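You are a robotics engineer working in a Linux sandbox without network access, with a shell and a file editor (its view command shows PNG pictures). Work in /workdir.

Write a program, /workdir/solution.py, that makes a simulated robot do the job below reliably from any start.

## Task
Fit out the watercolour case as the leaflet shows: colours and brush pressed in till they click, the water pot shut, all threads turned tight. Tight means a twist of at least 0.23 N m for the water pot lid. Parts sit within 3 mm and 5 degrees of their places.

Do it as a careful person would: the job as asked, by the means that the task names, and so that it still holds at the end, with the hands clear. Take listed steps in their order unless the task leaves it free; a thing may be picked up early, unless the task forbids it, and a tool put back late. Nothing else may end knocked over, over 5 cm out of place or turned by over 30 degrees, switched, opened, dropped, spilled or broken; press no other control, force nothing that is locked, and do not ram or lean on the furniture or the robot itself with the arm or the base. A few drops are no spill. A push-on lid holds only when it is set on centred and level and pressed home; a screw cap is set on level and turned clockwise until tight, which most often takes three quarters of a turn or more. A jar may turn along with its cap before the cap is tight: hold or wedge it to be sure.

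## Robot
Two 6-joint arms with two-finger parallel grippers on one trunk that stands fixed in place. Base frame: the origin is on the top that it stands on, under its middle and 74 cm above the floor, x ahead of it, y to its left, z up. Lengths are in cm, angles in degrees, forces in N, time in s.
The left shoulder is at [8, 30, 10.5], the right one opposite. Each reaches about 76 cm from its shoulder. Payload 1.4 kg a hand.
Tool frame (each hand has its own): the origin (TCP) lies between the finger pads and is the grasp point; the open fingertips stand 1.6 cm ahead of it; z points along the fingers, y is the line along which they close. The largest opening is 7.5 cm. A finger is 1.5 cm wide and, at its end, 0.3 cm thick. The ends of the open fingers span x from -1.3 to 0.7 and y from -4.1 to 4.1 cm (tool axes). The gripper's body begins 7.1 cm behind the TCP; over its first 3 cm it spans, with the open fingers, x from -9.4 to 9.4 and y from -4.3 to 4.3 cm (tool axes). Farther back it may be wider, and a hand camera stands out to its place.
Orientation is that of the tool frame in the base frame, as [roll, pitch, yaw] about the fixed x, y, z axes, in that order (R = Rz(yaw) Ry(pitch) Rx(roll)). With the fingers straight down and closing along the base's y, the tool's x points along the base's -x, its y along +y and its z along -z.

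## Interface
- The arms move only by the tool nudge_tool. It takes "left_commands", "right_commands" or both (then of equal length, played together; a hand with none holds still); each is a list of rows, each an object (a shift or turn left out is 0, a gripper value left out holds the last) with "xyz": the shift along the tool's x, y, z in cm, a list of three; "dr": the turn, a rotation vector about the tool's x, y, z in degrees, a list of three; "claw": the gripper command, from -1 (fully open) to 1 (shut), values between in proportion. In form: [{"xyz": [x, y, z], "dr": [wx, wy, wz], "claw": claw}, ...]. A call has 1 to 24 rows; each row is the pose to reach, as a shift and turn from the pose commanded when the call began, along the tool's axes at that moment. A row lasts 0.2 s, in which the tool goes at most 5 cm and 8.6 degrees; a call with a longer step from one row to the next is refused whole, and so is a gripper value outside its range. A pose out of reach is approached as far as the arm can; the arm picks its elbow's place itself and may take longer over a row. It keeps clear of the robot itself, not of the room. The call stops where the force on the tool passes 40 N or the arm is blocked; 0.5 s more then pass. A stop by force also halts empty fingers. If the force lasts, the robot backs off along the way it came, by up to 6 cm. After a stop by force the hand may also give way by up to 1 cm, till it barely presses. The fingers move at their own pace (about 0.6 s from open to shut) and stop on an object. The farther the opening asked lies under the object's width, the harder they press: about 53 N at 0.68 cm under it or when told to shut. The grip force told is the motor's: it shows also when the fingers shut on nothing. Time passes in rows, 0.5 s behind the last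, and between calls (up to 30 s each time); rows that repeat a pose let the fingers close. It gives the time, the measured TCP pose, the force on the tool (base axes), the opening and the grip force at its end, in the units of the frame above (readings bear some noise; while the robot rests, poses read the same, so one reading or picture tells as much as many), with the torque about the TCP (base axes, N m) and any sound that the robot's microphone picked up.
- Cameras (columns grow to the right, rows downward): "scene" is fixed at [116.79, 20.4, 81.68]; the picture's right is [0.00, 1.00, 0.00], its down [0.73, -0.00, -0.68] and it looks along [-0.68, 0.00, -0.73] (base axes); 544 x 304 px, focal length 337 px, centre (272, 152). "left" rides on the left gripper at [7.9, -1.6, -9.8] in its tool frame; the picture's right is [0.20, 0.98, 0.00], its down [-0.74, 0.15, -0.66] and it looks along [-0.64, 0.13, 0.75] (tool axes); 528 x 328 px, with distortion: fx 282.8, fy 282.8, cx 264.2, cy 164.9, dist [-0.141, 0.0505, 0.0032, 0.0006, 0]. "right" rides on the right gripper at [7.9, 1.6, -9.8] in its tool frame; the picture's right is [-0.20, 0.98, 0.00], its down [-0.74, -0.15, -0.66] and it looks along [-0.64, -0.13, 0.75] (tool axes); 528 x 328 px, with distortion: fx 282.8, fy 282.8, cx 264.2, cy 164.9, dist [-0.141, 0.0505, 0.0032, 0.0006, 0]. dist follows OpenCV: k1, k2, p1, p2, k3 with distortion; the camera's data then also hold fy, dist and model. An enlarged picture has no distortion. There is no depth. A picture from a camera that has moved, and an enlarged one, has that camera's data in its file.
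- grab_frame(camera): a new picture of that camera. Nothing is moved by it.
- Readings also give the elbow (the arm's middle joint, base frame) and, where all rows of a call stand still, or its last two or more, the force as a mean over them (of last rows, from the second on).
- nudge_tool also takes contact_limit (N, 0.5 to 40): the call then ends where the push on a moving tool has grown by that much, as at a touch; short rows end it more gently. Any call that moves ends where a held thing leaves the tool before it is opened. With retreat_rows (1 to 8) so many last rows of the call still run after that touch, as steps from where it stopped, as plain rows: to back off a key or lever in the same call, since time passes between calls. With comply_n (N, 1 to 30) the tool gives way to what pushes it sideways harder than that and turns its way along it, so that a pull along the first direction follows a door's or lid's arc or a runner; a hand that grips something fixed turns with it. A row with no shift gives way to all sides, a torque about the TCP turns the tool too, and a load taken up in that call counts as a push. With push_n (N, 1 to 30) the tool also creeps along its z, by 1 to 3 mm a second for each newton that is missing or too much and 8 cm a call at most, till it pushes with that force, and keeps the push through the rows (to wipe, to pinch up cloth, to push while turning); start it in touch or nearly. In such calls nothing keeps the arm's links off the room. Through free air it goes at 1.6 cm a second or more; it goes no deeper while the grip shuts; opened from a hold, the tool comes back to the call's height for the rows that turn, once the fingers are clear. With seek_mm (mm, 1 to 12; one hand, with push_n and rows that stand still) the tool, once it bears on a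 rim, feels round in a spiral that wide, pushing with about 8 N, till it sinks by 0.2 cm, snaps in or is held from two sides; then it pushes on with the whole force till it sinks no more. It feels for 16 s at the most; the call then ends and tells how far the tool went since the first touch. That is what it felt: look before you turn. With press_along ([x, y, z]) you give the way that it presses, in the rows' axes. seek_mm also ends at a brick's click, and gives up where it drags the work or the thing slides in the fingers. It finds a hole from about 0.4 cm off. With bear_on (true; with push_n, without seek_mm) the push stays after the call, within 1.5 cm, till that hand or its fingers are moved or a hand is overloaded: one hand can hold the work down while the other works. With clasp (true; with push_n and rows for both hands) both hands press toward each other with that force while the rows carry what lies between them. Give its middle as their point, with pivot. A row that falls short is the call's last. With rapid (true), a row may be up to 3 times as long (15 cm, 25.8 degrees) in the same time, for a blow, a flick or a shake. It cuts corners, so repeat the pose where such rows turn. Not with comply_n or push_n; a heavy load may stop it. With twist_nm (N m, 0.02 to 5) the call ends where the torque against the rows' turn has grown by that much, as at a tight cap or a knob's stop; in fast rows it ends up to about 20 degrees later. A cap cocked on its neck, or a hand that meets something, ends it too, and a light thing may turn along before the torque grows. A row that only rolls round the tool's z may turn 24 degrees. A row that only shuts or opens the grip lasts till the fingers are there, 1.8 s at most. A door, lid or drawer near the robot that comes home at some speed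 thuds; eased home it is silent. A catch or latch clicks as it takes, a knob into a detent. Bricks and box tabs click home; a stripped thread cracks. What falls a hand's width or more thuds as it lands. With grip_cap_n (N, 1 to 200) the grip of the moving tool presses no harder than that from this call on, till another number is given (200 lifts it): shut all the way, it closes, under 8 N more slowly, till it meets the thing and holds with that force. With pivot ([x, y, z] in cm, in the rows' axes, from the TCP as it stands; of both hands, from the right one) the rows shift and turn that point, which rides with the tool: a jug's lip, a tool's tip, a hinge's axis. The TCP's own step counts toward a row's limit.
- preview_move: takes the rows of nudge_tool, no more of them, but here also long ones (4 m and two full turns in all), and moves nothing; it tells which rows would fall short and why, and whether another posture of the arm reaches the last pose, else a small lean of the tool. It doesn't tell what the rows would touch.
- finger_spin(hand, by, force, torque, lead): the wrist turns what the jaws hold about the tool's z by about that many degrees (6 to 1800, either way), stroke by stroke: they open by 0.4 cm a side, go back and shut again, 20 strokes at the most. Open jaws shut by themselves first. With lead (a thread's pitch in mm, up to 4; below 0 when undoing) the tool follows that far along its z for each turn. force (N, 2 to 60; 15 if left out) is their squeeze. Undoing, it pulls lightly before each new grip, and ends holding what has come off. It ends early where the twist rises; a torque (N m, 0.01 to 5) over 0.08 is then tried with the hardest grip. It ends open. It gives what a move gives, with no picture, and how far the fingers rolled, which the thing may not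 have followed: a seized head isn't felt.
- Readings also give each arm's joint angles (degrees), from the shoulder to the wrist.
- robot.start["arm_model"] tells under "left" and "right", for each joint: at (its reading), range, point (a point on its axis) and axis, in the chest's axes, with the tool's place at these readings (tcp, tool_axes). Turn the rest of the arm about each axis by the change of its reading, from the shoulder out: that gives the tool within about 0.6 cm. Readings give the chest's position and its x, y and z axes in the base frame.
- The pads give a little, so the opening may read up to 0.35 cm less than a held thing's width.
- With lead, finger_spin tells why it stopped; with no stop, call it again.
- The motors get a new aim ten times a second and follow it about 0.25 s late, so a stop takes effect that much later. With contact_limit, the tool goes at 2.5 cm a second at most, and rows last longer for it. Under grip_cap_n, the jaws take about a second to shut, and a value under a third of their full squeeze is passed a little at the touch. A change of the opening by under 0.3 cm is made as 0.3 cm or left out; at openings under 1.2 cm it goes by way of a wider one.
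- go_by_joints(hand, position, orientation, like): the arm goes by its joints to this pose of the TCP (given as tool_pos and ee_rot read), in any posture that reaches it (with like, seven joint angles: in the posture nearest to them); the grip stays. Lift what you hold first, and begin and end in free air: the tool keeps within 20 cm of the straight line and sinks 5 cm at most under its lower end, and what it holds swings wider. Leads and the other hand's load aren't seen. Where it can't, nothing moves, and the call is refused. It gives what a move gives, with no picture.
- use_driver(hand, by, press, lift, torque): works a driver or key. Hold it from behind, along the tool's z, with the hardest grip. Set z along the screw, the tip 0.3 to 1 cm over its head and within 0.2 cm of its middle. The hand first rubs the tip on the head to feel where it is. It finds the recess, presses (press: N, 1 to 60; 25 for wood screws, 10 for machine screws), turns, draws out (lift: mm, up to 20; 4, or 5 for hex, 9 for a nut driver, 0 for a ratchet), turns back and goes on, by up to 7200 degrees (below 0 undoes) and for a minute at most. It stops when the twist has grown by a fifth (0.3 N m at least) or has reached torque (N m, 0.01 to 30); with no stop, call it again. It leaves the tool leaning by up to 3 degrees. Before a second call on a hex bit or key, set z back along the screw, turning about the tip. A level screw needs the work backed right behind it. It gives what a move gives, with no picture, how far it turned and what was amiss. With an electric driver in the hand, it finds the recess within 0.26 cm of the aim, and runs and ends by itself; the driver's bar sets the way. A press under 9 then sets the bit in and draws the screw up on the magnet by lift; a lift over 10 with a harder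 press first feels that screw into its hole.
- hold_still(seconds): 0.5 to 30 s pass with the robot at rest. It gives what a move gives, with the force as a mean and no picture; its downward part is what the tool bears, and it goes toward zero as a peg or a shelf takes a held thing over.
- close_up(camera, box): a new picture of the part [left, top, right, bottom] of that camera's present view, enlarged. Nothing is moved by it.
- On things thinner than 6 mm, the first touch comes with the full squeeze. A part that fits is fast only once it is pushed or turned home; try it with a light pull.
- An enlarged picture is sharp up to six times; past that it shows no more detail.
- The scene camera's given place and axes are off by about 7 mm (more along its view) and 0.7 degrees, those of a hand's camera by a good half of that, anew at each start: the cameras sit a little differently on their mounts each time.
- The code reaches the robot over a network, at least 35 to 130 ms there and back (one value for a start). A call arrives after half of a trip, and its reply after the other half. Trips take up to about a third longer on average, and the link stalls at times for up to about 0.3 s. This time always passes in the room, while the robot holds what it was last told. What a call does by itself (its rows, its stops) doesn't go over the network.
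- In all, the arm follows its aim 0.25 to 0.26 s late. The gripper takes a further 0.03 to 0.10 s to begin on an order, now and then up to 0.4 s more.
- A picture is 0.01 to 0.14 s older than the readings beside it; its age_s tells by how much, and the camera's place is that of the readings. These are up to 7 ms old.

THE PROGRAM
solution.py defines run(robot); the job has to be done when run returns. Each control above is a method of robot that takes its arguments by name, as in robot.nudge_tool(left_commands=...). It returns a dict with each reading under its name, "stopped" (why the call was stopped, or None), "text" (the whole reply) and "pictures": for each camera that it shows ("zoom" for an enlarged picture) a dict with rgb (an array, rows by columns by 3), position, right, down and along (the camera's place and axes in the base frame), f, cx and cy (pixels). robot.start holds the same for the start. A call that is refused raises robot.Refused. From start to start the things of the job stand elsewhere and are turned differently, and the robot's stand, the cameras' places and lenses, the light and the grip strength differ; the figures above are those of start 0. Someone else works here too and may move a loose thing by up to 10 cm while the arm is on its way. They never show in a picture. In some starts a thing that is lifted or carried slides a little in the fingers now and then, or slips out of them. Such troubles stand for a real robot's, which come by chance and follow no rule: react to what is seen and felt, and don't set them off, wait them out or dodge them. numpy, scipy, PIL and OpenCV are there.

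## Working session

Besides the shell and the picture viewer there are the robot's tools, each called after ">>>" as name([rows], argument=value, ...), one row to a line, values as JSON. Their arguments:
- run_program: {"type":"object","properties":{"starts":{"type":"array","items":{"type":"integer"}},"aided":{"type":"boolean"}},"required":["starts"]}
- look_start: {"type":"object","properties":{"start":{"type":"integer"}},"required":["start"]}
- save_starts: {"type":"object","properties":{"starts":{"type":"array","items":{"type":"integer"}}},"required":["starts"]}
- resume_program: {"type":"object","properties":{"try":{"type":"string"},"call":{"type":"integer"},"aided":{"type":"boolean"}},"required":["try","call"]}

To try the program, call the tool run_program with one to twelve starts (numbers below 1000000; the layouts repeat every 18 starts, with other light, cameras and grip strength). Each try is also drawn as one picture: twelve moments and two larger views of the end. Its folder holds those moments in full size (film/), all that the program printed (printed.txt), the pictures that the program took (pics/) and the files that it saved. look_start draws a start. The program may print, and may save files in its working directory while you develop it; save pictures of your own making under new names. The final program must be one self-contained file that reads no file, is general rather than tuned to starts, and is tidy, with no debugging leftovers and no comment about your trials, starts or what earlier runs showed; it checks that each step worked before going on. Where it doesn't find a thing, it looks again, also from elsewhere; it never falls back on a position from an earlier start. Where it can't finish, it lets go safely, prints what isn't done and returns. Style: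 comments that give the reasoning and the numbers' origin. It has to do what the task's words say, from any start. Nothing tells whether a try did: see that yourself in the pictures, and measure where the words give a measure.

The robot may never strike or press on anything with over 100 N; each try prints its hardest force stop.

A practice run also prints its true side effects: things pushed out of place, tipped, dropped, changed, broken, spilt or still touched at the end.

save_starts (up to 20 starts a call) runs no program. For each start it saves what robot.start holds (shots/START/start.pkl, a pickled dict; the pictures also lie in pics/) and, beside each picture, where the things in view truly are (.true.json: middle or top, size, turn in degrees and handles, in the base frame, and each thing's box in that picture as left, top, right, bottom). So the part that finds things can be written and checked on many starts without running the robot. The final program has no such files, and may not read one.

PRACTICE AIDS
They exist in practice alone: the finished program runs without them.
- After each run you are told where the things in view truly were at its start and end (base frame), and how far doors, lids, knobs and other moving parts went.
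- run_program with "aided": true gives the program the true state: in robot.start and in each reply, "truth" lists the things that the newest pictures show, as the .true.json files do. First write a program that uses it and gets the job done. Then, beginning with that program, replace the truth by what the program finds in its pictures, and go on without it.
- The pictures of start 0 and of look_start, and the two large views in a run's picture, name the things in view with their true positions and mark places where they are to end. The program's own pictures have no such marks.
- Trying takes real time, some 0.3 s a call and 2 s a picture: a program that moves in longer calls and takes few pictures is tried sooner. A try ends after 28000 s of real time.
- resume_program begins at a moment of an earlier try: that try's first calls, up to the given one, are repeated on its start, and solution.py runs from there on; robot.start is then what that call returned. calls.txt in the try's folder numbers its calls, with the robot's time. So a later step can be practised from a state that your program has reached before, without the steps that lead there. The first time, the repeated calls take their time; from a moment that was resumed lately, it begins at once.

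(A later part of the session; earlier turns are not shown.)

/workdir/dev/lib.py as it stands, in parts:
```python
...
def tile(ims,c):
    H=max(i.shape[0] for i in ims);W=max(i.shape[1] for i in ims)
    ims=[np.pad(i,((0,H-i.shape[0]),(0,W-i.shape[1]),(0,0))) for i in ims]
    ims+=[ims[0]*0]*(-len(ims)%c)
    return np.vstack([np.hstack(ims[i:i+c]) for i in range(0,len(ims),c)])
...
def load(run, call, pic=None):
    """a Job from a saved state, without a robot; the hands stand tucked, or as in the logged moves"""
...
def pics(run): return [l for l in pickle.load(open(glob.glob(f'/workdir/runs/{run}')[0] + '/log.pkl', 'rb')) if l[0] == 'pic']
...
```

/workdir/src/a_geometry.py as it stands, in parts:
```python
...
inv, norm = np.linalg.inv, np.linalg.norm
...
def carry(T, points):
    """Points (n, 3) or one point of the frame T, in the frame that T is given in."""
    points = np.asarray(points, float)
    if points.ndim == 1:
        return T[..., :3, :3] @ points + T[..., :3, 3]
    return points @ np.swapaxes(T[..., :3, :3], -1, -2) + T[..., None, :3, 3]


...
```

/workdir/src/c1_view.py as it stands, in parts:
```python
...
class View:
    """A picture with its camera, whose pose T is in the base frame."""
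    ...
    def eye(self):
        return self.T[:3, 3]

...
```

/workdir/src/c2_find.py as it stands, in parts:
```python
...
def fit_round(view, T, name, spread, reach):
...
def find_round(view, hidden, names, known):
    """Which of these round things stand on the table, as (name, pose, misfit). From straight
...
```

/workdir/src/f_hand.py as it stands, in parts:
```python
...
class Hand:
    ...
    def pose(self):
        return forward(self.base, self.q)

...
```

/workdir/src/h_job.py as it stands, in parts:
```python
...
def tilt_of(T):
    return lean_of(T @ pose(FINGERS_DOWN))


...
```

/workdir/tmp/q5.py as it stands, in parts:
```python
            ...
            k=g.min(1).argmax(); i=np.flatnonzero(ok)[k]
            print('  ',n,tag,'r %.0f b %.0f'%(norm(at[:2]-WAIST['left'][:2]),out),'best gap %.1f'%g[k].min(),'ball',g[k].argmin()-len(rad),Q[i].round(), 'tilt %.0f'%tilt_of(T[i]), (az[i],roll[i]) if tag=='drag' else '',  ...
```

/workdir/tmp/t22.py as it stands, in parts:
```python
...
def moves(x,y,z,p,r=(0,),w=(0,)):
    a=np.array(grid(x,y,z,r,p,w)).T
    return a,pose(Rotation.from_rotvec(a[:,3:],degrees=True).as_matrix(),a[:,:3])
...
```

>>> run_program(starts=[19,24], aided=true)

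```text
start 19: the program crashed; ended at 713 s after 544 calls; force stops 0; side effects: none; picture: runs/039_start19/film.png
truly, at the start (base frame, cm): watercolour case middle [43.5, -33.6, 1.5], turned -60.0 degrees; water pot middle [67.0, -37.1, 2.2], turned -19.0 degrees; watercolour block middle [26.6, -23.1, 0.8], turned -65.0 degrees; watercolour block middle [27.3, -4.5, 0.8], turned -16.0 degrees; watercolour block middle [26.6, -11.5, 0.8], turned -40.0 degrees; watercolour block middle [50.1, -62.4, 0.8], turned -26.0 degrees; watercolour block middle [45.3, -11.9, 0.8], turned -53.0 degrees; watercolour block middle [58.9, -52.1, 0.8], turned -37.0 degrees; watercolour block middle [21.4, -31.7, 0.8], turned -26.0 degrees; watercolour block middle [31.1, -15.1, 0.8], turned -52.0 degrees; watercolour block middle [39.8, -50.9, 0.8], turned -73.0 degrees; watercolour block middle [14.9, -27.8, 0.8], turned -68.0 degrees; water pot lid middle [65.6, -55.1, 0.7], turned 152.0 degrees; travel brush middle [52.8, -22.3, 1.8], turned -46.0 degrees; etching press drive gear middle [44.0, 36.9, 7.0], turned to 0.0 degrees (shut 0.0, open 360.0); etching press roller middle [59.1, 52.0, 16.3], turned to 0.0 degrees (shut 0.0, open 360.0)
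truly, at the end (base frame, cm): watercolour case middle [43.4, -33.6, 1.5], turned -59.0 degrees; water pot middle [25.2, -13.9, 2.2], turned 176.0 degrees; watercolour block middle [41.7, -22.0, 1.9], turned -59.0 degrees; watercolour block middle [43.6, -25.4, 1.9], turned -59.0 degrees; watercolour block middle [45.6, -28.7, 1.9], turned -59.0 degrees; watercolour block middle [47.6, -32.1, 1.9], turned -58.0 degrees; watercolour block middle [49.6, -35.4, 1.9], turned -60.0 degrees; watercolour block middle [37.2, -24.7, 1.9], turned -60.0 degrees; watercolour block middle [39.2, -28.0, 1.9], turned -60.0 degrees; watercolour block middle [41.2, -31.4, 1.9], turned 120.0 degrees; watercolour block middle [43.1, -34.7, 1.9], turned -59.0 degrees; watercolour block middle [45.1, -38.1, 1.9], turned -59.0 degrees; water pot lid middle [25.2, -13.9, 4.3], turned 115.0 degrees; travel brush middle [38.5, -36.4, 2.7], turned -60.0 degrees; brush rest middle [52.3, -21.8, 0.9], turned -46.0 degrees; etching press drive gear middle [44.0, 36.9, 7.0], turned to 0.0 degrees (shut 0.0, open 360.0)
truly, parts that move: etching press drive gear turns from 0 (shut) to 360 (open) degrees: 0 at the start, 0 to 0 on the way, 0 at the end; etching press roller turns from 0 (shut) to 360 (open) degrees: 0 at the start, 0 to 0 on the way, 0 at the end
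1 Mz 0.3 -0.17 F [-3.3, 0.2, -5.8]
== 534 702 seat_pot
  . 534 702 set_down shut pot
  . 541 711 pick ('shut pot', 'r 25 tilt 20 w 4.2')
calls 544 cpu 32
Traceback (most recent call last):
  File "solution.py", line 2090, in run
    try: _run(robot)
         ~~~~^^^^^^^
  File "solution.py", line 2013, in run
    job.attempt(job.seat_pot)
    ~~~~~~~~~~~^^^^^^^^^^^^^^
  File "solution.py", line 2086, in _lattempt
    return _attempt(self, step, *a)
  File "solution.py", line 1991, in attempt
    step(*arguments)
    ~~~~^^^^^^^^^^^^
  File "solution.py", line 1811, in seat_pot
    seat = self.lay_in(name, level(*RING, np.arange(0, 360, 30)), RING_TOP - RING[2])
  File "solution.py", line 1741, in lay_in
    seat = seats[self.fetch(name, lambda: self.things["case"] @ seats, steepest)]
                 ~~~~~~~~~~^^^^^^^^^^^^^^^^^^^^^^^^^^^^^^^^^^^^^^^^^^^^^^^^^^^^^
  File "solution.py", line 1694, in fetch
    self.pick(name, *plan)
    ~~~~~~~~~^^^^^^^^^^^^^
  File "solution.py", line 2072, in g
    print('  .', CALLS[0], '%.0f' % self.hand.reply['t'], name, show(self, *a, **k)); return f(self, *a, **k)
                                                                                             ~^^^^^^^^^^^^^^^
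  File "solution.py", line 1566, in pick
    if not self.approach(name, G):
           ~~~~~~~~~~~~~^^^^^^^^^
  File "solution.py", line 1559, in approach
    return self.hover(self.things[name] @ G) and self.refind(name)
                                                 ~~~~~~~~~~~^^^^^^
  File "solution.py", line 1537, in refind
    self.look()
    ~~~~~~~~~^^
  File "solution.py", line 1259, in look
    self.seen = self.note([self.view])
                ~~~~~~~~~^^^^^^^^^^^^^
  File "solution.py", line 1247, in note
    if name != self.held and not {name, *old} & (seen | self.seated) and all(doubt < self.doubts[n] + 0.7 for n in old):
                                                                         ~~~^^^^^^^^^^^^^^^^^^^^^^^^^^^^^^^^^^^^^^^^^^^
  File "solution.py", line 1247, in <genexpr>
    if name != self.held and not {name, *old} & (seen | self.seated) and all(doubt < self.doubts[n] + 0.7 for n in old):
                                                                                     ~~~~~~~~~~~^^^
KeyError: 'shut pot'

start 24: the program ran to its end; ended at 726 s after 571 calls; force stops 0; side effects: none; picture: runs/039_start24/film.png
truly, at the start (base frame, cm): watercolour case middle [21.7, -20.0, 1.5], turned -98.0 degrees; water pot middle [29.8, -39.8, 2.2], turned -81.0 degrees; watercolour block middle [15.0, 3.2, 0.8], turned -118.0 degrees; watercolour block middle [24.5, 17.4, 0.8], turned -44.0 degrees; watercolour block middle [15.7, -2.2, 0.8], turned -82.0 degrees; watercolour block middle [35.4, 2.3, 0.8], turned -117.0 degrees; watercolour block middle [9.3, -51.7, 0.8], turned -84.0 degrees; watercolour block middle [17.1, 10.1, 0.8], turned -63.0 degrees; watercolour block middle [22.7, 1.4, 0.8], turned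 -105.0 degrees; watercolour block middle [20.1, -38.9, 0.8], turned -125.0 degrees; watercolour block middle [9.1, 2.3, 0.8], turned -69.0 degrees; water pot lid middle [32.4, -47.0, 0.7], turned 118.0 degrees; travel brush middle [34.0, -25.8, 1.8], turned -90.0 degrees; watercolour leaflet middle [51.5, -22.2, 13.3], turned -87.0 degrees; brush rest middle [34.0, -25.2, 0.9], turned -90.0 degrees; etching press drive gear middle [72.2, 30.0, 7.0], turned to 0.0 degrees (shut 0.0, open 360.0)
truly, at the end (base frame, cm): watercolour case middle [23.8, -22.3, 1.5], turned -97.0 degrees; water pot middle [25.0, -32.7, 3.8], turned -86.0 degrees; watercolour block middle [29.5, -12.1, 1.9], turned -97.0 degrees; watercolour block middle [29.0, -15.9, 1.9], turned 82.0 degrees; watercolour block middle [28.5, -19.8, 1.9], turned -97.0 degrees; watercolour block middle [28.0, -23.7, 1.9], turned 83.0 degrees; watercolour block middle [27.5, -27.5, 1.9], turned 82.0 degrees; watercolour block middle [24.3, -11.4, 1.9], turned 84.0 degrees; watercolour block middle [23.9, -15.3, 1.9], turned -97.0 degrees; watercolour block middle [23.4, -19.1, 1.9], turned 83.0 degrees; watercolour block middle [22.9, -23.0, 1.9], turned -97.0 degrees; watercolour block middle [22.4, -26.9, 1.9], turned -98.0 degrees; water pot lid middle [25.0, -32.7, 5.9], turned 135.0 degrees; travel brush middle [18.2, -21.5, 2.7], turned -98.0 degrees; brush rest middle [34.0, -25.2, 0.9], turned -90.0 degrees; watercolour leaflet middle [51.5, -22.2, 13.3], turned -87.0 degrees
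truly, parts that move: etching press drive gear turns from 0 (shut) to 360 (open) degrees: 0 at the start, 0 to 0 on the way, 0 at the end
== 0 0 survey
  . 46 49 search orange
== 82 88 click_in purple
  . 82 88 pick ('purple', 'r 44 tilt 5 w 2.2')
== 110 124 click_in pink
  . 110 124 pick ('pink', 'r 20 tilt 5 w 3.2')
  . 133 153 press_on_top 
== 141 163 click_in red
  . 141 163 pick ('red', 'r 30 tilt 0 w 3.2')
== 164 188 click_in orange
  . 164 188 pick ('orange', 'r 51 tilt 20 w 2.2')
  . 167 192 pick ('orange', 'r 51 tilt 15 w 3.2')
  . slid 181 orange [ 0.1   0.1  -0.18 -0.    0.    0.  ]
== 192 224 click_in yellow
  . 192 224 pick ('yellow', 'r 35 tilt 0 w 3.2')
== 218 251 click_in black
  . 218 251 drag ('black', array([9.27, 2.49]), 'tilt 30', 'past 3.4', array([3.65, 1.64]))
  . 227 262 pick ('black', 'r 35 tilt 0 w 3.2')
  . 230 264 pick ('black', 'r 33 tilt 5 w 3.2')
== 255 291 click_in brown
  . 255 291 pick ('brown', 'r 17 tilt 5 w 2.2')
== 283 323 click_in green
  . 283 323 pick ('green', 'r 36 tilt 5 w 2.2')
  . slid 299 green [0.07 0.   0.   0.   3.   0.  ]
== 312 361 click_in teal
  . 312 361 pick ('teal', 'r 42 tilt 5 w 3.2')
== 338 391 click_in blue
  . 338 391 pick ('blue', 'r 22 tilt 5 w 3.2')
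  . 364 426 press_on_top 
== 372 437 click_in brush
  . 372 437 pick ('brush', 'r 28 tilt 0 w 1.2')
  . 399 466 press_on_top 
click_in: the brush doesn't click
  . 411 481 pick ('brush', 'r 16 tilt 5 w 1.2')
== 435 506 ready_other_hand
  . 459 549 look_at_case 
== 461 552 screw_lid
  . 461 552 pick ('lid', 'r 32 tilt 0 w 4.2')
== 500 632 tighten
  . slid 504 shut pot [-0.28 -0.06  0.23  0.    0.    0.  ]
   ('gripped', np.float64(0.08594891028083874)) 3.88 Mz 0.09 -0.13 F [-1.9, -0.3, -3.8]
   (np.int64(5), np.float64(0.16586041374800392)) 3.88 Mz 0.23 -0.17 F [-2.1, -1.0, -3.6]
   (np.int64(10), np.float64(0.24929125173739758)) 3.88 Mz 0.22 -0.17 F [-2.1, -0.4, -2.4]
   (np.int64(15), np.float64(0.32306334906941353)) 3.88 Mz 0.37 -0.31 F [-3.6, -2.1, -3.1]
   (np.int64(20), np.float64(0.394871780497364)) 3.88 Mz 0.38 -0.36 F [-4.2, -1.1, -5.1]
== 516 664 seat_pot
  . 516 664 set_down shut pot
  . 524 673 pick ('shut pot', 'r 25 tilt 5 w 4.2')
  . 527 674 search shut pot
  . 529 677 pick ('shut pot', 'r 25 tilt 5 w 4.2')
  . 532 680 search shut pot
  . 534 683 pick ('shut pot', 'r 25 tilt 5 w 4.2')
  . 537 686 search shut pot
  . 539 689 pick ('shut pot', 'r 25 tilt 5 w 4.2')
  . 542 692 search shut pot
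  . 544 695 pick ('shut pot', 'r 25 tilt 5 w 4.2')
  . slid 555 shut pot [-0.22 -0.06  0.27  0.   -0.    0.  ]
== 570 724 clear_off
All parts are in place.
calls 571 cpu 37
```

```bash
cd /workdir && grep -v "^==.*click_in\|^  File\|^    " runs/039_start19/printed.txt | head -70 | cut -c1-150; awk '{print $4}' runs/039_start24/calls.txt | sort | uniq -c; cat > tmp/tr.py <<'E'
from dev.lib import *
# changes of the true places over a run
P=pics(sys.argv[1]); keys=sys.argv[2:]
last={}
for p in P:
    for t in p[10] or []:
        if any(k==t['name'].split()[-1] for k in keys):
            now=(*t['centre'],t.get('yaw'),t.get('tilt'))
            if t['name'] not in last or np.abs(np.array(now[:3])-last[t['name']][:3]).max()>0.25: print('%.0f'%p[9],p[4],p[8],t['name'],now); last[t['name']]=now
E
./py tmp/tr.py 039_start24 case brush; cat tmp/show.py
```

```text
== 0 0 survey
  . 36 41 pick ('purple', 'r 43 tilt 15 w 3.2')
  . 67 80 pick ('pink', 'r 54 tilt 25 w 3.2')
  . 101 116 pick ('red', 'r 28 tilt 10 w 3.2')
  . slid 111 red [ 0.13  0.   -0.15 -0.    1.    0.  ]
  . 133 150 pick ('orange', 'r 33 tilt 5 w 3.2')
  . slid 144 orange [ 0.17  0.   -0.15  0.    2.   -0.  ]
  . 160 180 pick ('yellow', 'r 22 tilt 5 w 2.2')
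  . 163 184 pick ('yellow', 'r 23 tilt 5 w 3.2')
  . slid 176 yellow [ 0.06  0.02 -0.16  0.    0.    0.  ]
  . 188 212 drag ('black', array([ 15.18, -27.8 ]), 'tilt 20', 'past 3.4', array([11.01,  4.78]))
  . 200 230 pick ('black', 'r 21 tilt 5 w 2.2')
  . 203 233 search black
  . 205 238 drag ('black', array([ 15.05, -27.94]), 'tilt 30', 'past 3.4', array([11.06,  4.65]))
  . 213 251 pick ('black', 'r 21 tilt 5 w 2.2')
  . 216 254 search black
  . 218 259 pick ('black', 'r 13 tilt 5 w 3.2')
  . 242 287 pick ('brown', 'r 40 tilt 5 w 3.2')
  . 276 320 pick ('green', 'r 29 tilt 5 w 3.2')
  . 302 356 pick ('teal', 'r 16 tilt 5 w 3.2')
  . 324 380 pick ('blue', 'r 57 tilt 30 w 3.2')
  . 327 385 pick ('blue', 'r 58 tilt 35 w 3.2')
  . 336 397 set_down blue
  . slid 339 blue [-0.18  0.02 -0.04 -0.   -0.    0.  ]
  . 343 406 pick ('blue', 'r 31 tilt 0 w 3.2')
  . 366 432 pick ('brush', 'r 47 tilt 20 w 1.2')
== 391 460 ready_other_hand
  . 415 503 look_at_case 
== 417 505 screw_lid
  . 417 505 pick ('pot', 'r 62 tilt 45 w 4.0')
  . 428 521 set_down pot
  . slid 431 pot [-0.27 -0.02 -0.05  0.   -1.    0.  ]
  . 435 531 drag ('lid', array([ 66.05, -55.16]), 'tilt 48', 'past 3.6', array([-11.07,   4.64]))
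  . 448 553 pick ('lid', 'r 53 tilt 25 w 4.2')
  . 451 557 search lid
  . 453 560 pick ('lid', 'r 62 tilt 40 w 4.2')
  . 466 580 set_down lid
  . slid 470 lid [-0.18  0.    0.   -0.    0.   -0.  ]
  . 474 590 pick ('lid', 'r 31 tilt 0 w 4.2')
== 515 668 tighten
  . slid 519 shut pot [-0.12  0.    0.11  0.    0.    0.  ]
   ('gripped', np.float64(0.08101754063067429)) 3.81 Mz -0.01 0.05 F [-1.2, 0.7, -3.2]
   (np.int64(5), np.float64(0.15128418149671222)) 3.81 Mz 0.13 -0.05 F [-4.0, -1.1, -5.7]
   (np.int64(10), np.float64(0.28821000744133446)) 3.81 Mz 0.2 -0.06 F [-3.1, 0.3, -4.6]
   (np.int64(15), np.float64(0.304761008041692)) 3.81 Mz 0.25 -0.14 F [-3.8, -1.9, -5.4]
   (np.int64(20), np.float64(0.4033169334472568)) 3.81 Mz 0.3 -0.17 F [-3.3, 0.2, -5.8]
== 534 702 seat_pot
  . 534 702 set_down shut pot
  . 541 711 pick ('shut pot', 'r 25 tilt 20 w 4.2')
calls 544 cpu 32
Traceback (most recent call last):
KeyError: 'shut pot'
     27 close_up
      6 go_by_joints
     93 grab_frame
     17 hold_still
    390 nudge_tool
     38 preview_move
10 survey None watercolour case (21.7, -20.0, 1.5, -98.0, 0)
10 survey None travel brush (34.0, -25.8, 1.8, -90.0, 0)
15 survey None watercolour case (23.6, -22.3, 1.5, -97.0, 0)
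448 brush brush travel brush (18.2, -21.4, 6.9, -97.0, 1)
452 brush brush travel brush (18.3, -21.4, 4.2, -97.0, 1)
485 brush None travel brush (18.1, -21.8, 2.6, -98.0, 0)
492 brush brush travel brush (18.4, -21.2, 6.6, -98.0, 0)
497 brush brush travel brush (18.2, -21.5, 4.0, -98.0, 0)
516 ready_other_hand None travel brush (18.2, -21.5, 2.7, -98.0, 0)
from dev.lib import *
# usage: show.py run tag [first last]   (run like 027_start41)
L=[l for l in pickle.load(open(glob.glob(f'runs/{sys.argv[1]}*/log.pkl')[0],'rb')) if l[0]=='pic' and sys.argv[2] in l[4]]
a,b=(int(x) for x in sys.argv[3:5]) if len(sys.argv)>3 else (0,12)
ims=[]
for k,l in enumerate(L[a:b]):
    im=l[1]['rgb'].copy(); cv2.putText(im,'%d t%.0f'%(a+k,l[9]),(4,16),0,0.6,(255,0,0),2); ims.append(im)
print(len(L));wr(tile(ims,3))
```

View /workdir/runs/039_start24/film.png

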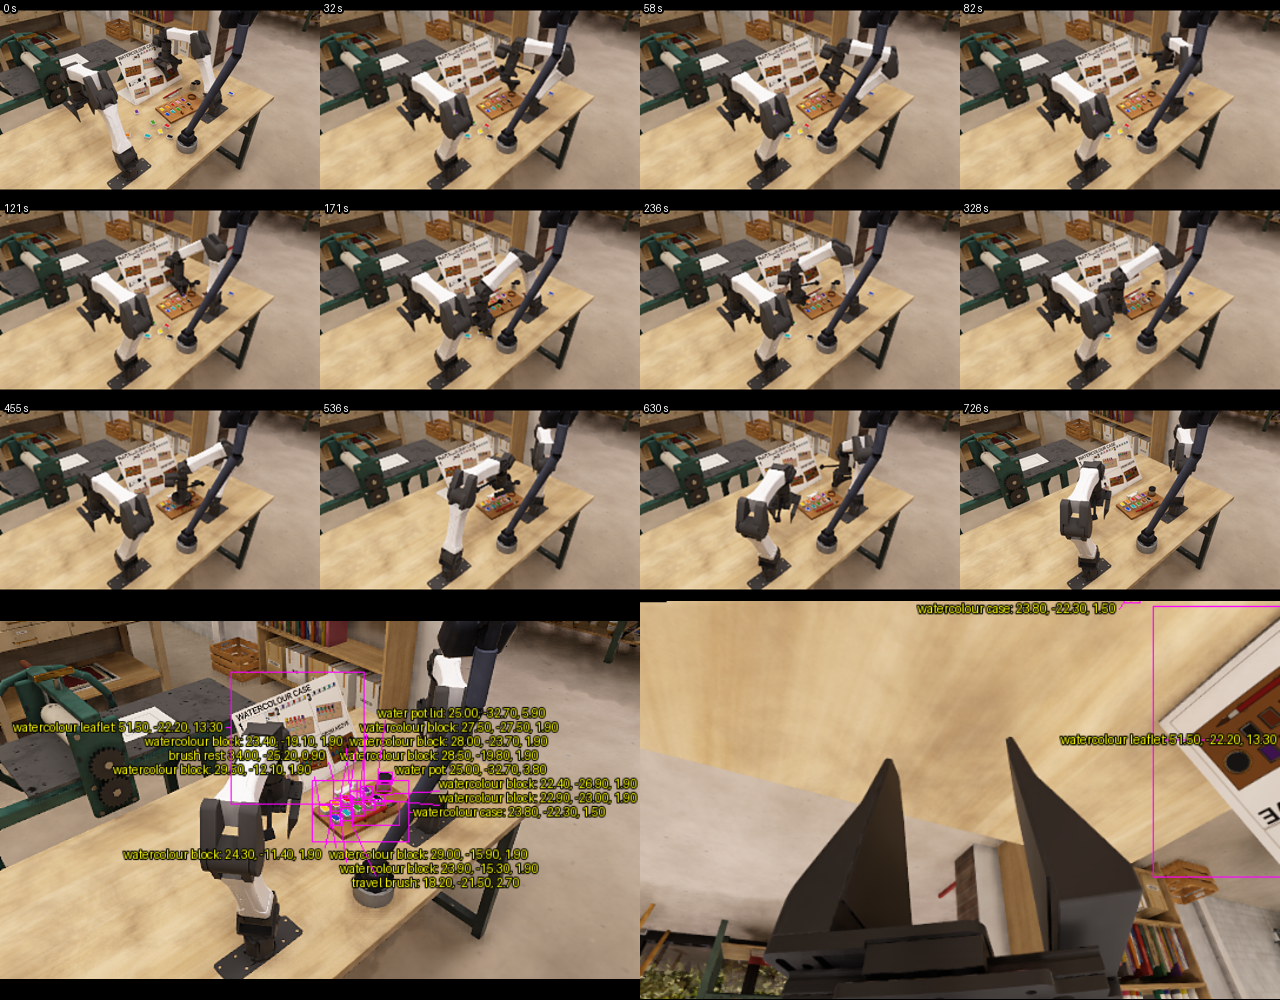

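```bash
cd /workdir && cat > tmp/q6.py <<'E'
from dev.lib import *
P=pics('039_start24'); ims=[]
for p in P:
    if 447<p[9]<500 or 672<p[9]<682:
        im=p[1]['rgb'].copy(); cv2.putText(im,'t%.0f'%p[9],(4,16),0,0.6,(255,0,0),2); ims.append(im)
        if p[9]>600:
            v=View(p[1]); T=p[5].get('shut pot'); print(p[9],T is not None and T[:3,3],[(n,T[:3,3],m) for n,T,m in find_round(v,lambda p:False,['shut pot'],{})],[t['centre'] for t in p[10] if t['name']=='water pot'], T is not None and fit_round(v,T,'shut pot',(1,1,.1,.3,.3,6),10).share)
wr(tile(ims[:9],3))
M=pickle.load(open('runs/039_start24/moves.pkl','rb'))
w=load('039_start24',372)
for m in M:
    if 450<m['t']<482:
        w.hand.read=m['read']; w.hand.sense=m['sense']; print('%.1f'%m['t'],m['by'][:8],w.hand.pose[:3,3], 'tilt %.0f'%tilt_of(w.hand.pose), m['read'].round())
E
./py tmp/q6.py; sed -n 388,411p runs/039_start24/calls.txt | tr '\n' ';'
```

```text
674.2 [12.15 -5.63  0.  ] [] [[11.9, -5.9, 2.2]] 0.5789473684210527
677.1 False [('shut pot', array([12.01, -5.74,  0.  ]), np.float64(0.12371215532806748)), ('shut pot', array([12.01, -5.74,  0.  ]), np.float64(0.12587941520696777)), ('shut pot', array([12.01, -5.74,  0.  ]), np.float64(0.12483950369156815))] [[11.9, -5.9, 2.2]] False
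680.0 [12.01 -5.74  0.  ] [] [[11.9, -5.9, 2.2]] 0.5526315789473685
450.2 move [ 18.56 -20.44   5.17] tilt 1 [ 48. -16. 135.  60.  -0. -36.]
451.2 move [ 18.58 -20.48   5.05] tilt 1 [ 48. -16. 136.  60.  -0. -36.]
452.3 move [ 18.5  -20.6    5.09] tilt 1 [ 48. -16. 136.  60.  -0. -36.]
453.5 move [ 18.37 -20.67   5.  ] tilt 2 [ 48. -15. 136.  61.   0. -35.]
454.6 move [ 18.44 -20.69   5.09] tilt 2 [ 48. -16. 136.  60.   0. -35.]
456.0 lay_in [ 18.48 -20.64   3.9 ] tilt 2 [ 48. -14. 137.  57.   0. -35.]
466.1 move [ 18.39 -20.92   7.43] tilt 3 [ 48. -16. 131.  67.   1. -35.]
469.7 travel [ 18.51 -20.71   8.69] tilt 0 [ 29. -17. 128.  69.  -1.  28.]
471.2 move [ 18.62 -20.69   5.45] tilt 0 [ 29. -16. 135.  60.  -1.  28.]
472.6 press_on [ 18.65 -20.67   5.01] tilt 0 [ 29. -16. 136.  59.  -0.  28.]
479.9 move [ 18.71 -20.71   9.  ] tilt 1 [ 29. -18. 128.  69.  -1.  28.]
388 453.5 s nudge_tool;389 454.6 s nudge_tool;390 454.7 s grab_frame;391 456.0 s nudge_tool;392 458.4 s nudge_tool;393 459.4 s nudge_tool;394 460.4 s nudge_tool;395 461.4 s nudge_tool;396 462.4 s nudge_tool;397 463.2 s nudge_tool;398 464.7 s nudge_tool;399 466.1 s nudge_tool;400 469.7 s nudge_tool;401 469.8 s preview_move;402 471.2 s nudge_tool;403 472.6 s nudge_tool;404 473.7 s nudge_tool;405 474.7 s nudge_tool;406 475.7 s nudge_tool;407 476.7 s nudge_tool;408 477.7 s nudge_tool;409 478.5 s nudge_tool;410 479.9 s nudge_tool;411 481.1 s hold_still;
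```

View /workdir/tmp/a.png

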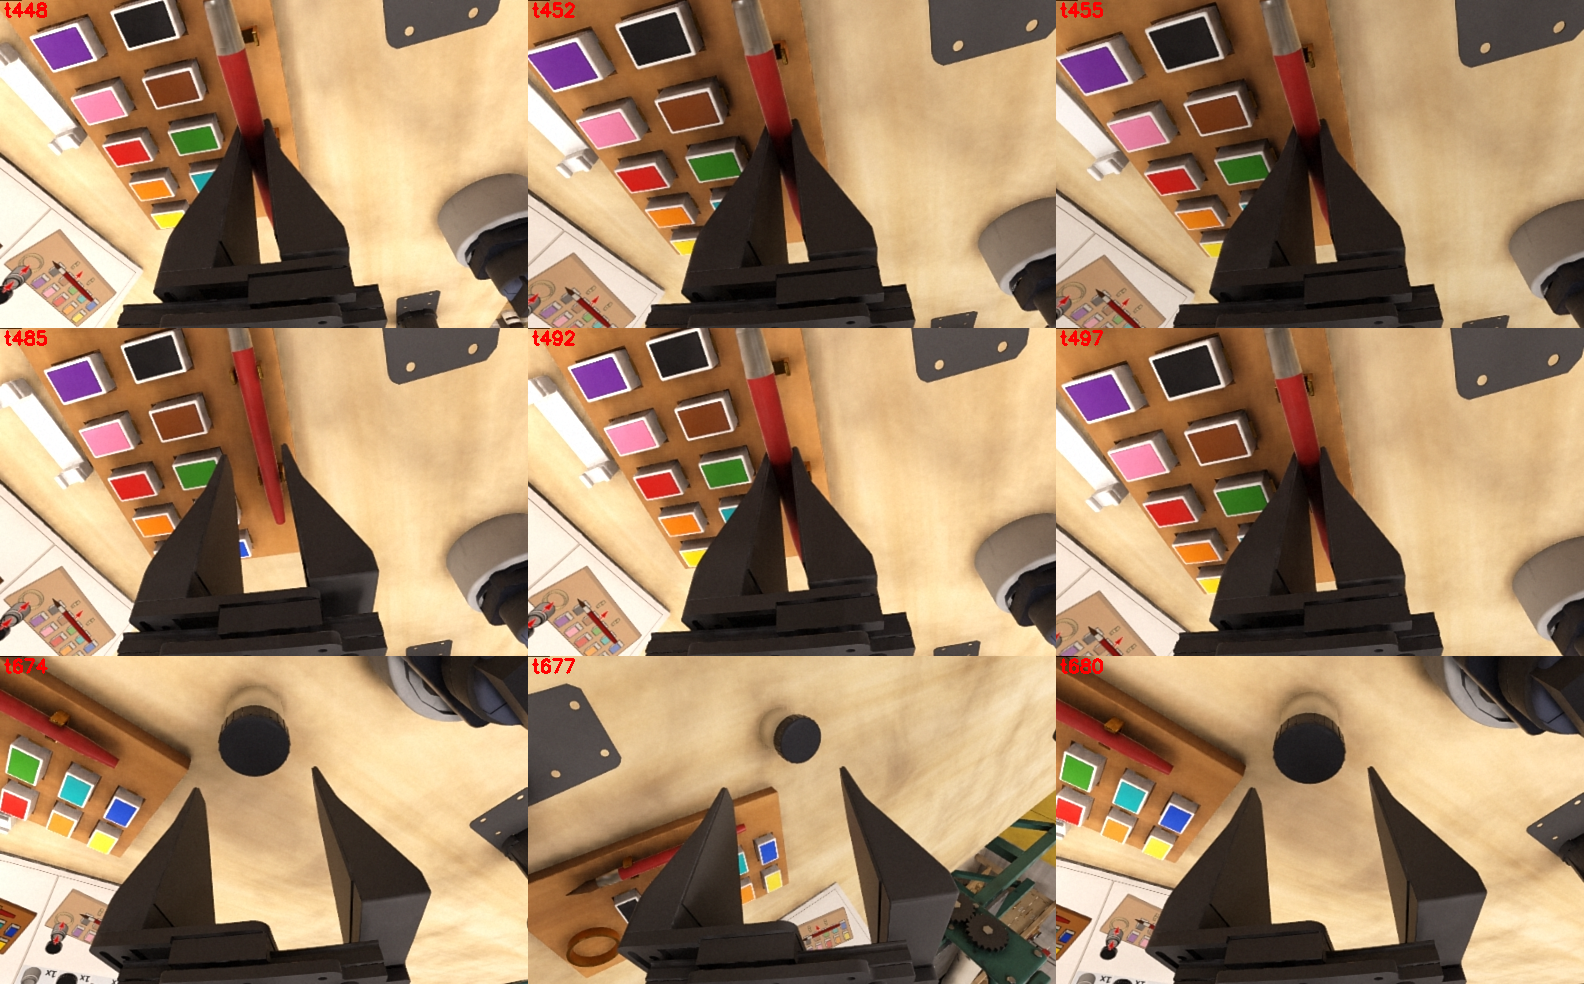

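```bash
cd /workdir && cat > tmp/q7.py <<'E'
from dev.lib import *
M=pickle.load(open('runs/039_start19/moves.pkl','rb'))
w=load('039_start19',188)
for m in M:
    if 214<m['t']<232 or 240<m['t']<252 or 540<m['t']<556:
        w.hand.read=m['read']; w.hand.sense=m['sense']; print('%.1f'%m['t'],m['by'][:8],'tip',carry(w.hand.pose,[0,0,1.45]), 'tilt %.0f'%tilt_of(w.hand.pose), m['read'].round(), 'miss',m['miss'].round(1),m['press'])
ims=[]
for p in pics('039_start19'):
    if 212<p[9]<256 or 531<p[9]<562:
        n='black' if p[9]<300 else 'lid'
        print('%.0f'%p[9],p[5].get(n,np.eye(4))[:2,3],[(t['centre'],t['yaw']) for t in p[10] if (t['name']=='water pot lid' if n=='lid' else 'block' in t['name'] and norm(np.array(t['centre'][:2])-[15,-28])<4)])
        im=p[1]['rgb'].copy(); cv2.putText(im,'t%.0f'%p[9],(4,16),0,0.6,(255,0,0),2); ims.append(im)
wr(tile(ims[:9],3))
E
./py tmp/q7.py; sed -n 189,200p runs/039_start19/calls.txt | tr '\n' ';'
```

```text
218.2 travel tip [ 13.64 -30.51   4.93] tilt 20 [  8. -18. 137.  78.  15.  43.] miss [-0.4 -1.4  1.4  0.4  0.4  4.1] 0.0
220.3 move tip [ 12.83 -30.62   2.86] tilt 20 [  7. -19. 142.  74.  15.  46.] miss [-0.5  0.2  1.2 -1.5  0.1  0.6] 0.0
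221.3 move tip [ 13.07 -30.64   2.71] tilt 20 [  7. -19. 142.  73.  15.  47.] miss [-0.1  0.2  1.1 -0.8  0.1  0.3] 0.0
222.3 move tip [ 13.06 -30.66   2.71] tilt 20 [  7. -19. 142.  73.  15.  47.] miss [ 0.   0.2  1.  -0.8  0.1  0.4] 0.0
223.4 move tip [ 13.05 -30.68   2.7 ] tilt 20 [  7. -19. 142.  73.  15.  47.] miss [ 0.   0.1  1.  -0.8  0.   0.3] 0.0
225.2 drag tip [ 13.03 -30.67   1.05] tilt 20 [  7. -17. 145.  69.  15.  47.] miss [ 0.  -0.   1.  -0.8  0.   0.2] 0.0
229.0 drag tip [ 23.96 -25.88   1.01] tilt 20 [ 15.  10. 121.  68.  13.  53.] miss [-0.2  0.4  0.5 -0.4 -0.1  0.6] 0.0
230.4 move tip [ 24.05 -25.85   5.34] tilt 20 [ 15.   6. 114.  78.  13.  53.] miss [ 0.   0.2  0.6 -0.6  0.   0. ] 0.0
240.6 travel tip [ 15.66 -27.15   7.27] tilt 6 [  3. -24. 133.  80.   3.  51.] miss [10.8 13.6  3.2  1.7 15.9  5.4] 0.0
244.3 move tip [ 12.87 -30.68   2.27] tilt 30 [ 13.  -8. 140.  75.  19.  56.] miss [ 0.7  0.1 -0.1  0.3  0.   0.5] 0.0
246.0 drag tip [ 12.91 -30.6    0.58] tilt 30 [ 13.  -5. 143.  70.  19.  56.] miss [ 0.2 -0.1 -0.2  0.5  0.   0.2] 0.0
249.8 drag tip [ 23.96 -26.1    0.6 ] tilt 30 [ 17.  19. 115.  74.  17.  60.] miss [ 0.3  0.5 -0.6  0.8 -0.2  0.2] 0.0
251.2 move tip [ 24.07 -26.08   4.38] tilt 29 [ 17.  15. 110.  82.  18.  59.] miss [ 0.   0.1 -0.4  0.8  0.   0. ] 0.0
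540.9 move tip [ 69.26 -56.5    2.86] tilt 49 [-27.  61.  50.  22.  -1.  86.] miss [0.  0.1 0.3 0.3 0.  0. ] 0.0
542.1 move tip [ 68.86 -56.3    1.8 ] tilt 47 [-27.  62.  50.  23.  -1.  86.] miss [ 0.  -0.3 -0.  -0.5  0.   0. ] 0.0
543.3 move tip [ 68.84 -56.3    1.8 ] tilt 47 [-27.  62.  50.  23.  -1.  86.] miss [ 0.  -0.3  0.  -0.5  0.   0. ] 0.0
544.9 drag tip [ 69.16 -56.5    1.09] tilt 48 [-27.  63.  51.  20.  -1.  86.] miss [ 0.  -0.1  0.8 -0.5  0.   0. ] 0.0
551.8 drag tip [ 57.86 -51.93   0.79] tilt 48 [-28.  35. 103.  -4.  -2.  86.] miss [ 0.1  0.1 -0.5  0.7 -0.   0.1] 0.0
553.2 move tip [ 58.11 -52.12   5.49] tilt 49 [-28.  31.  99.   3.  -2.  86.] miss [0.  0.4 0.4 0.3 0.  0. ] 0.0
219 [ 15.18 -27.8 ] [([14.9, -27.8, 0.8], -68.0)]
233 [ 25.9  -23.19] [([15.0, -27.7, 0.8], -67.0)]
238 [0. 0.] [([15.0, -27.7, 0.8], -67.0)]
241 [ 15.05 -27.94] [([15.0, -27.7, 0.8], -67.0)]
254 [ 26.02 -23.24] []
537 [ 66.05 -55.16] [([65.6, -55.1, 0.7], 152.0)]
557 [ 54.68 -50.33] [([63.2, -54.1, 0.7], 150.0)]
560 [0. 0.] [([63.2, -54.1, 0.7], 150.0)]
189 217.4 s nudge_tool;190 218.2 s nudge_tool;191 219.0 s go_by_joints;192 219.1 s preview_move;193 219.2 s grab_frame;194 220.3 s nudge_tool;195 221.3 s nudge_tool;196 222.3 s nudge_tool;197 223.4 s nudge_tool;198 225.2 s nudge_tool;199 229.0 s nudge_tool;200 230.4 s nudge_tool;
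```

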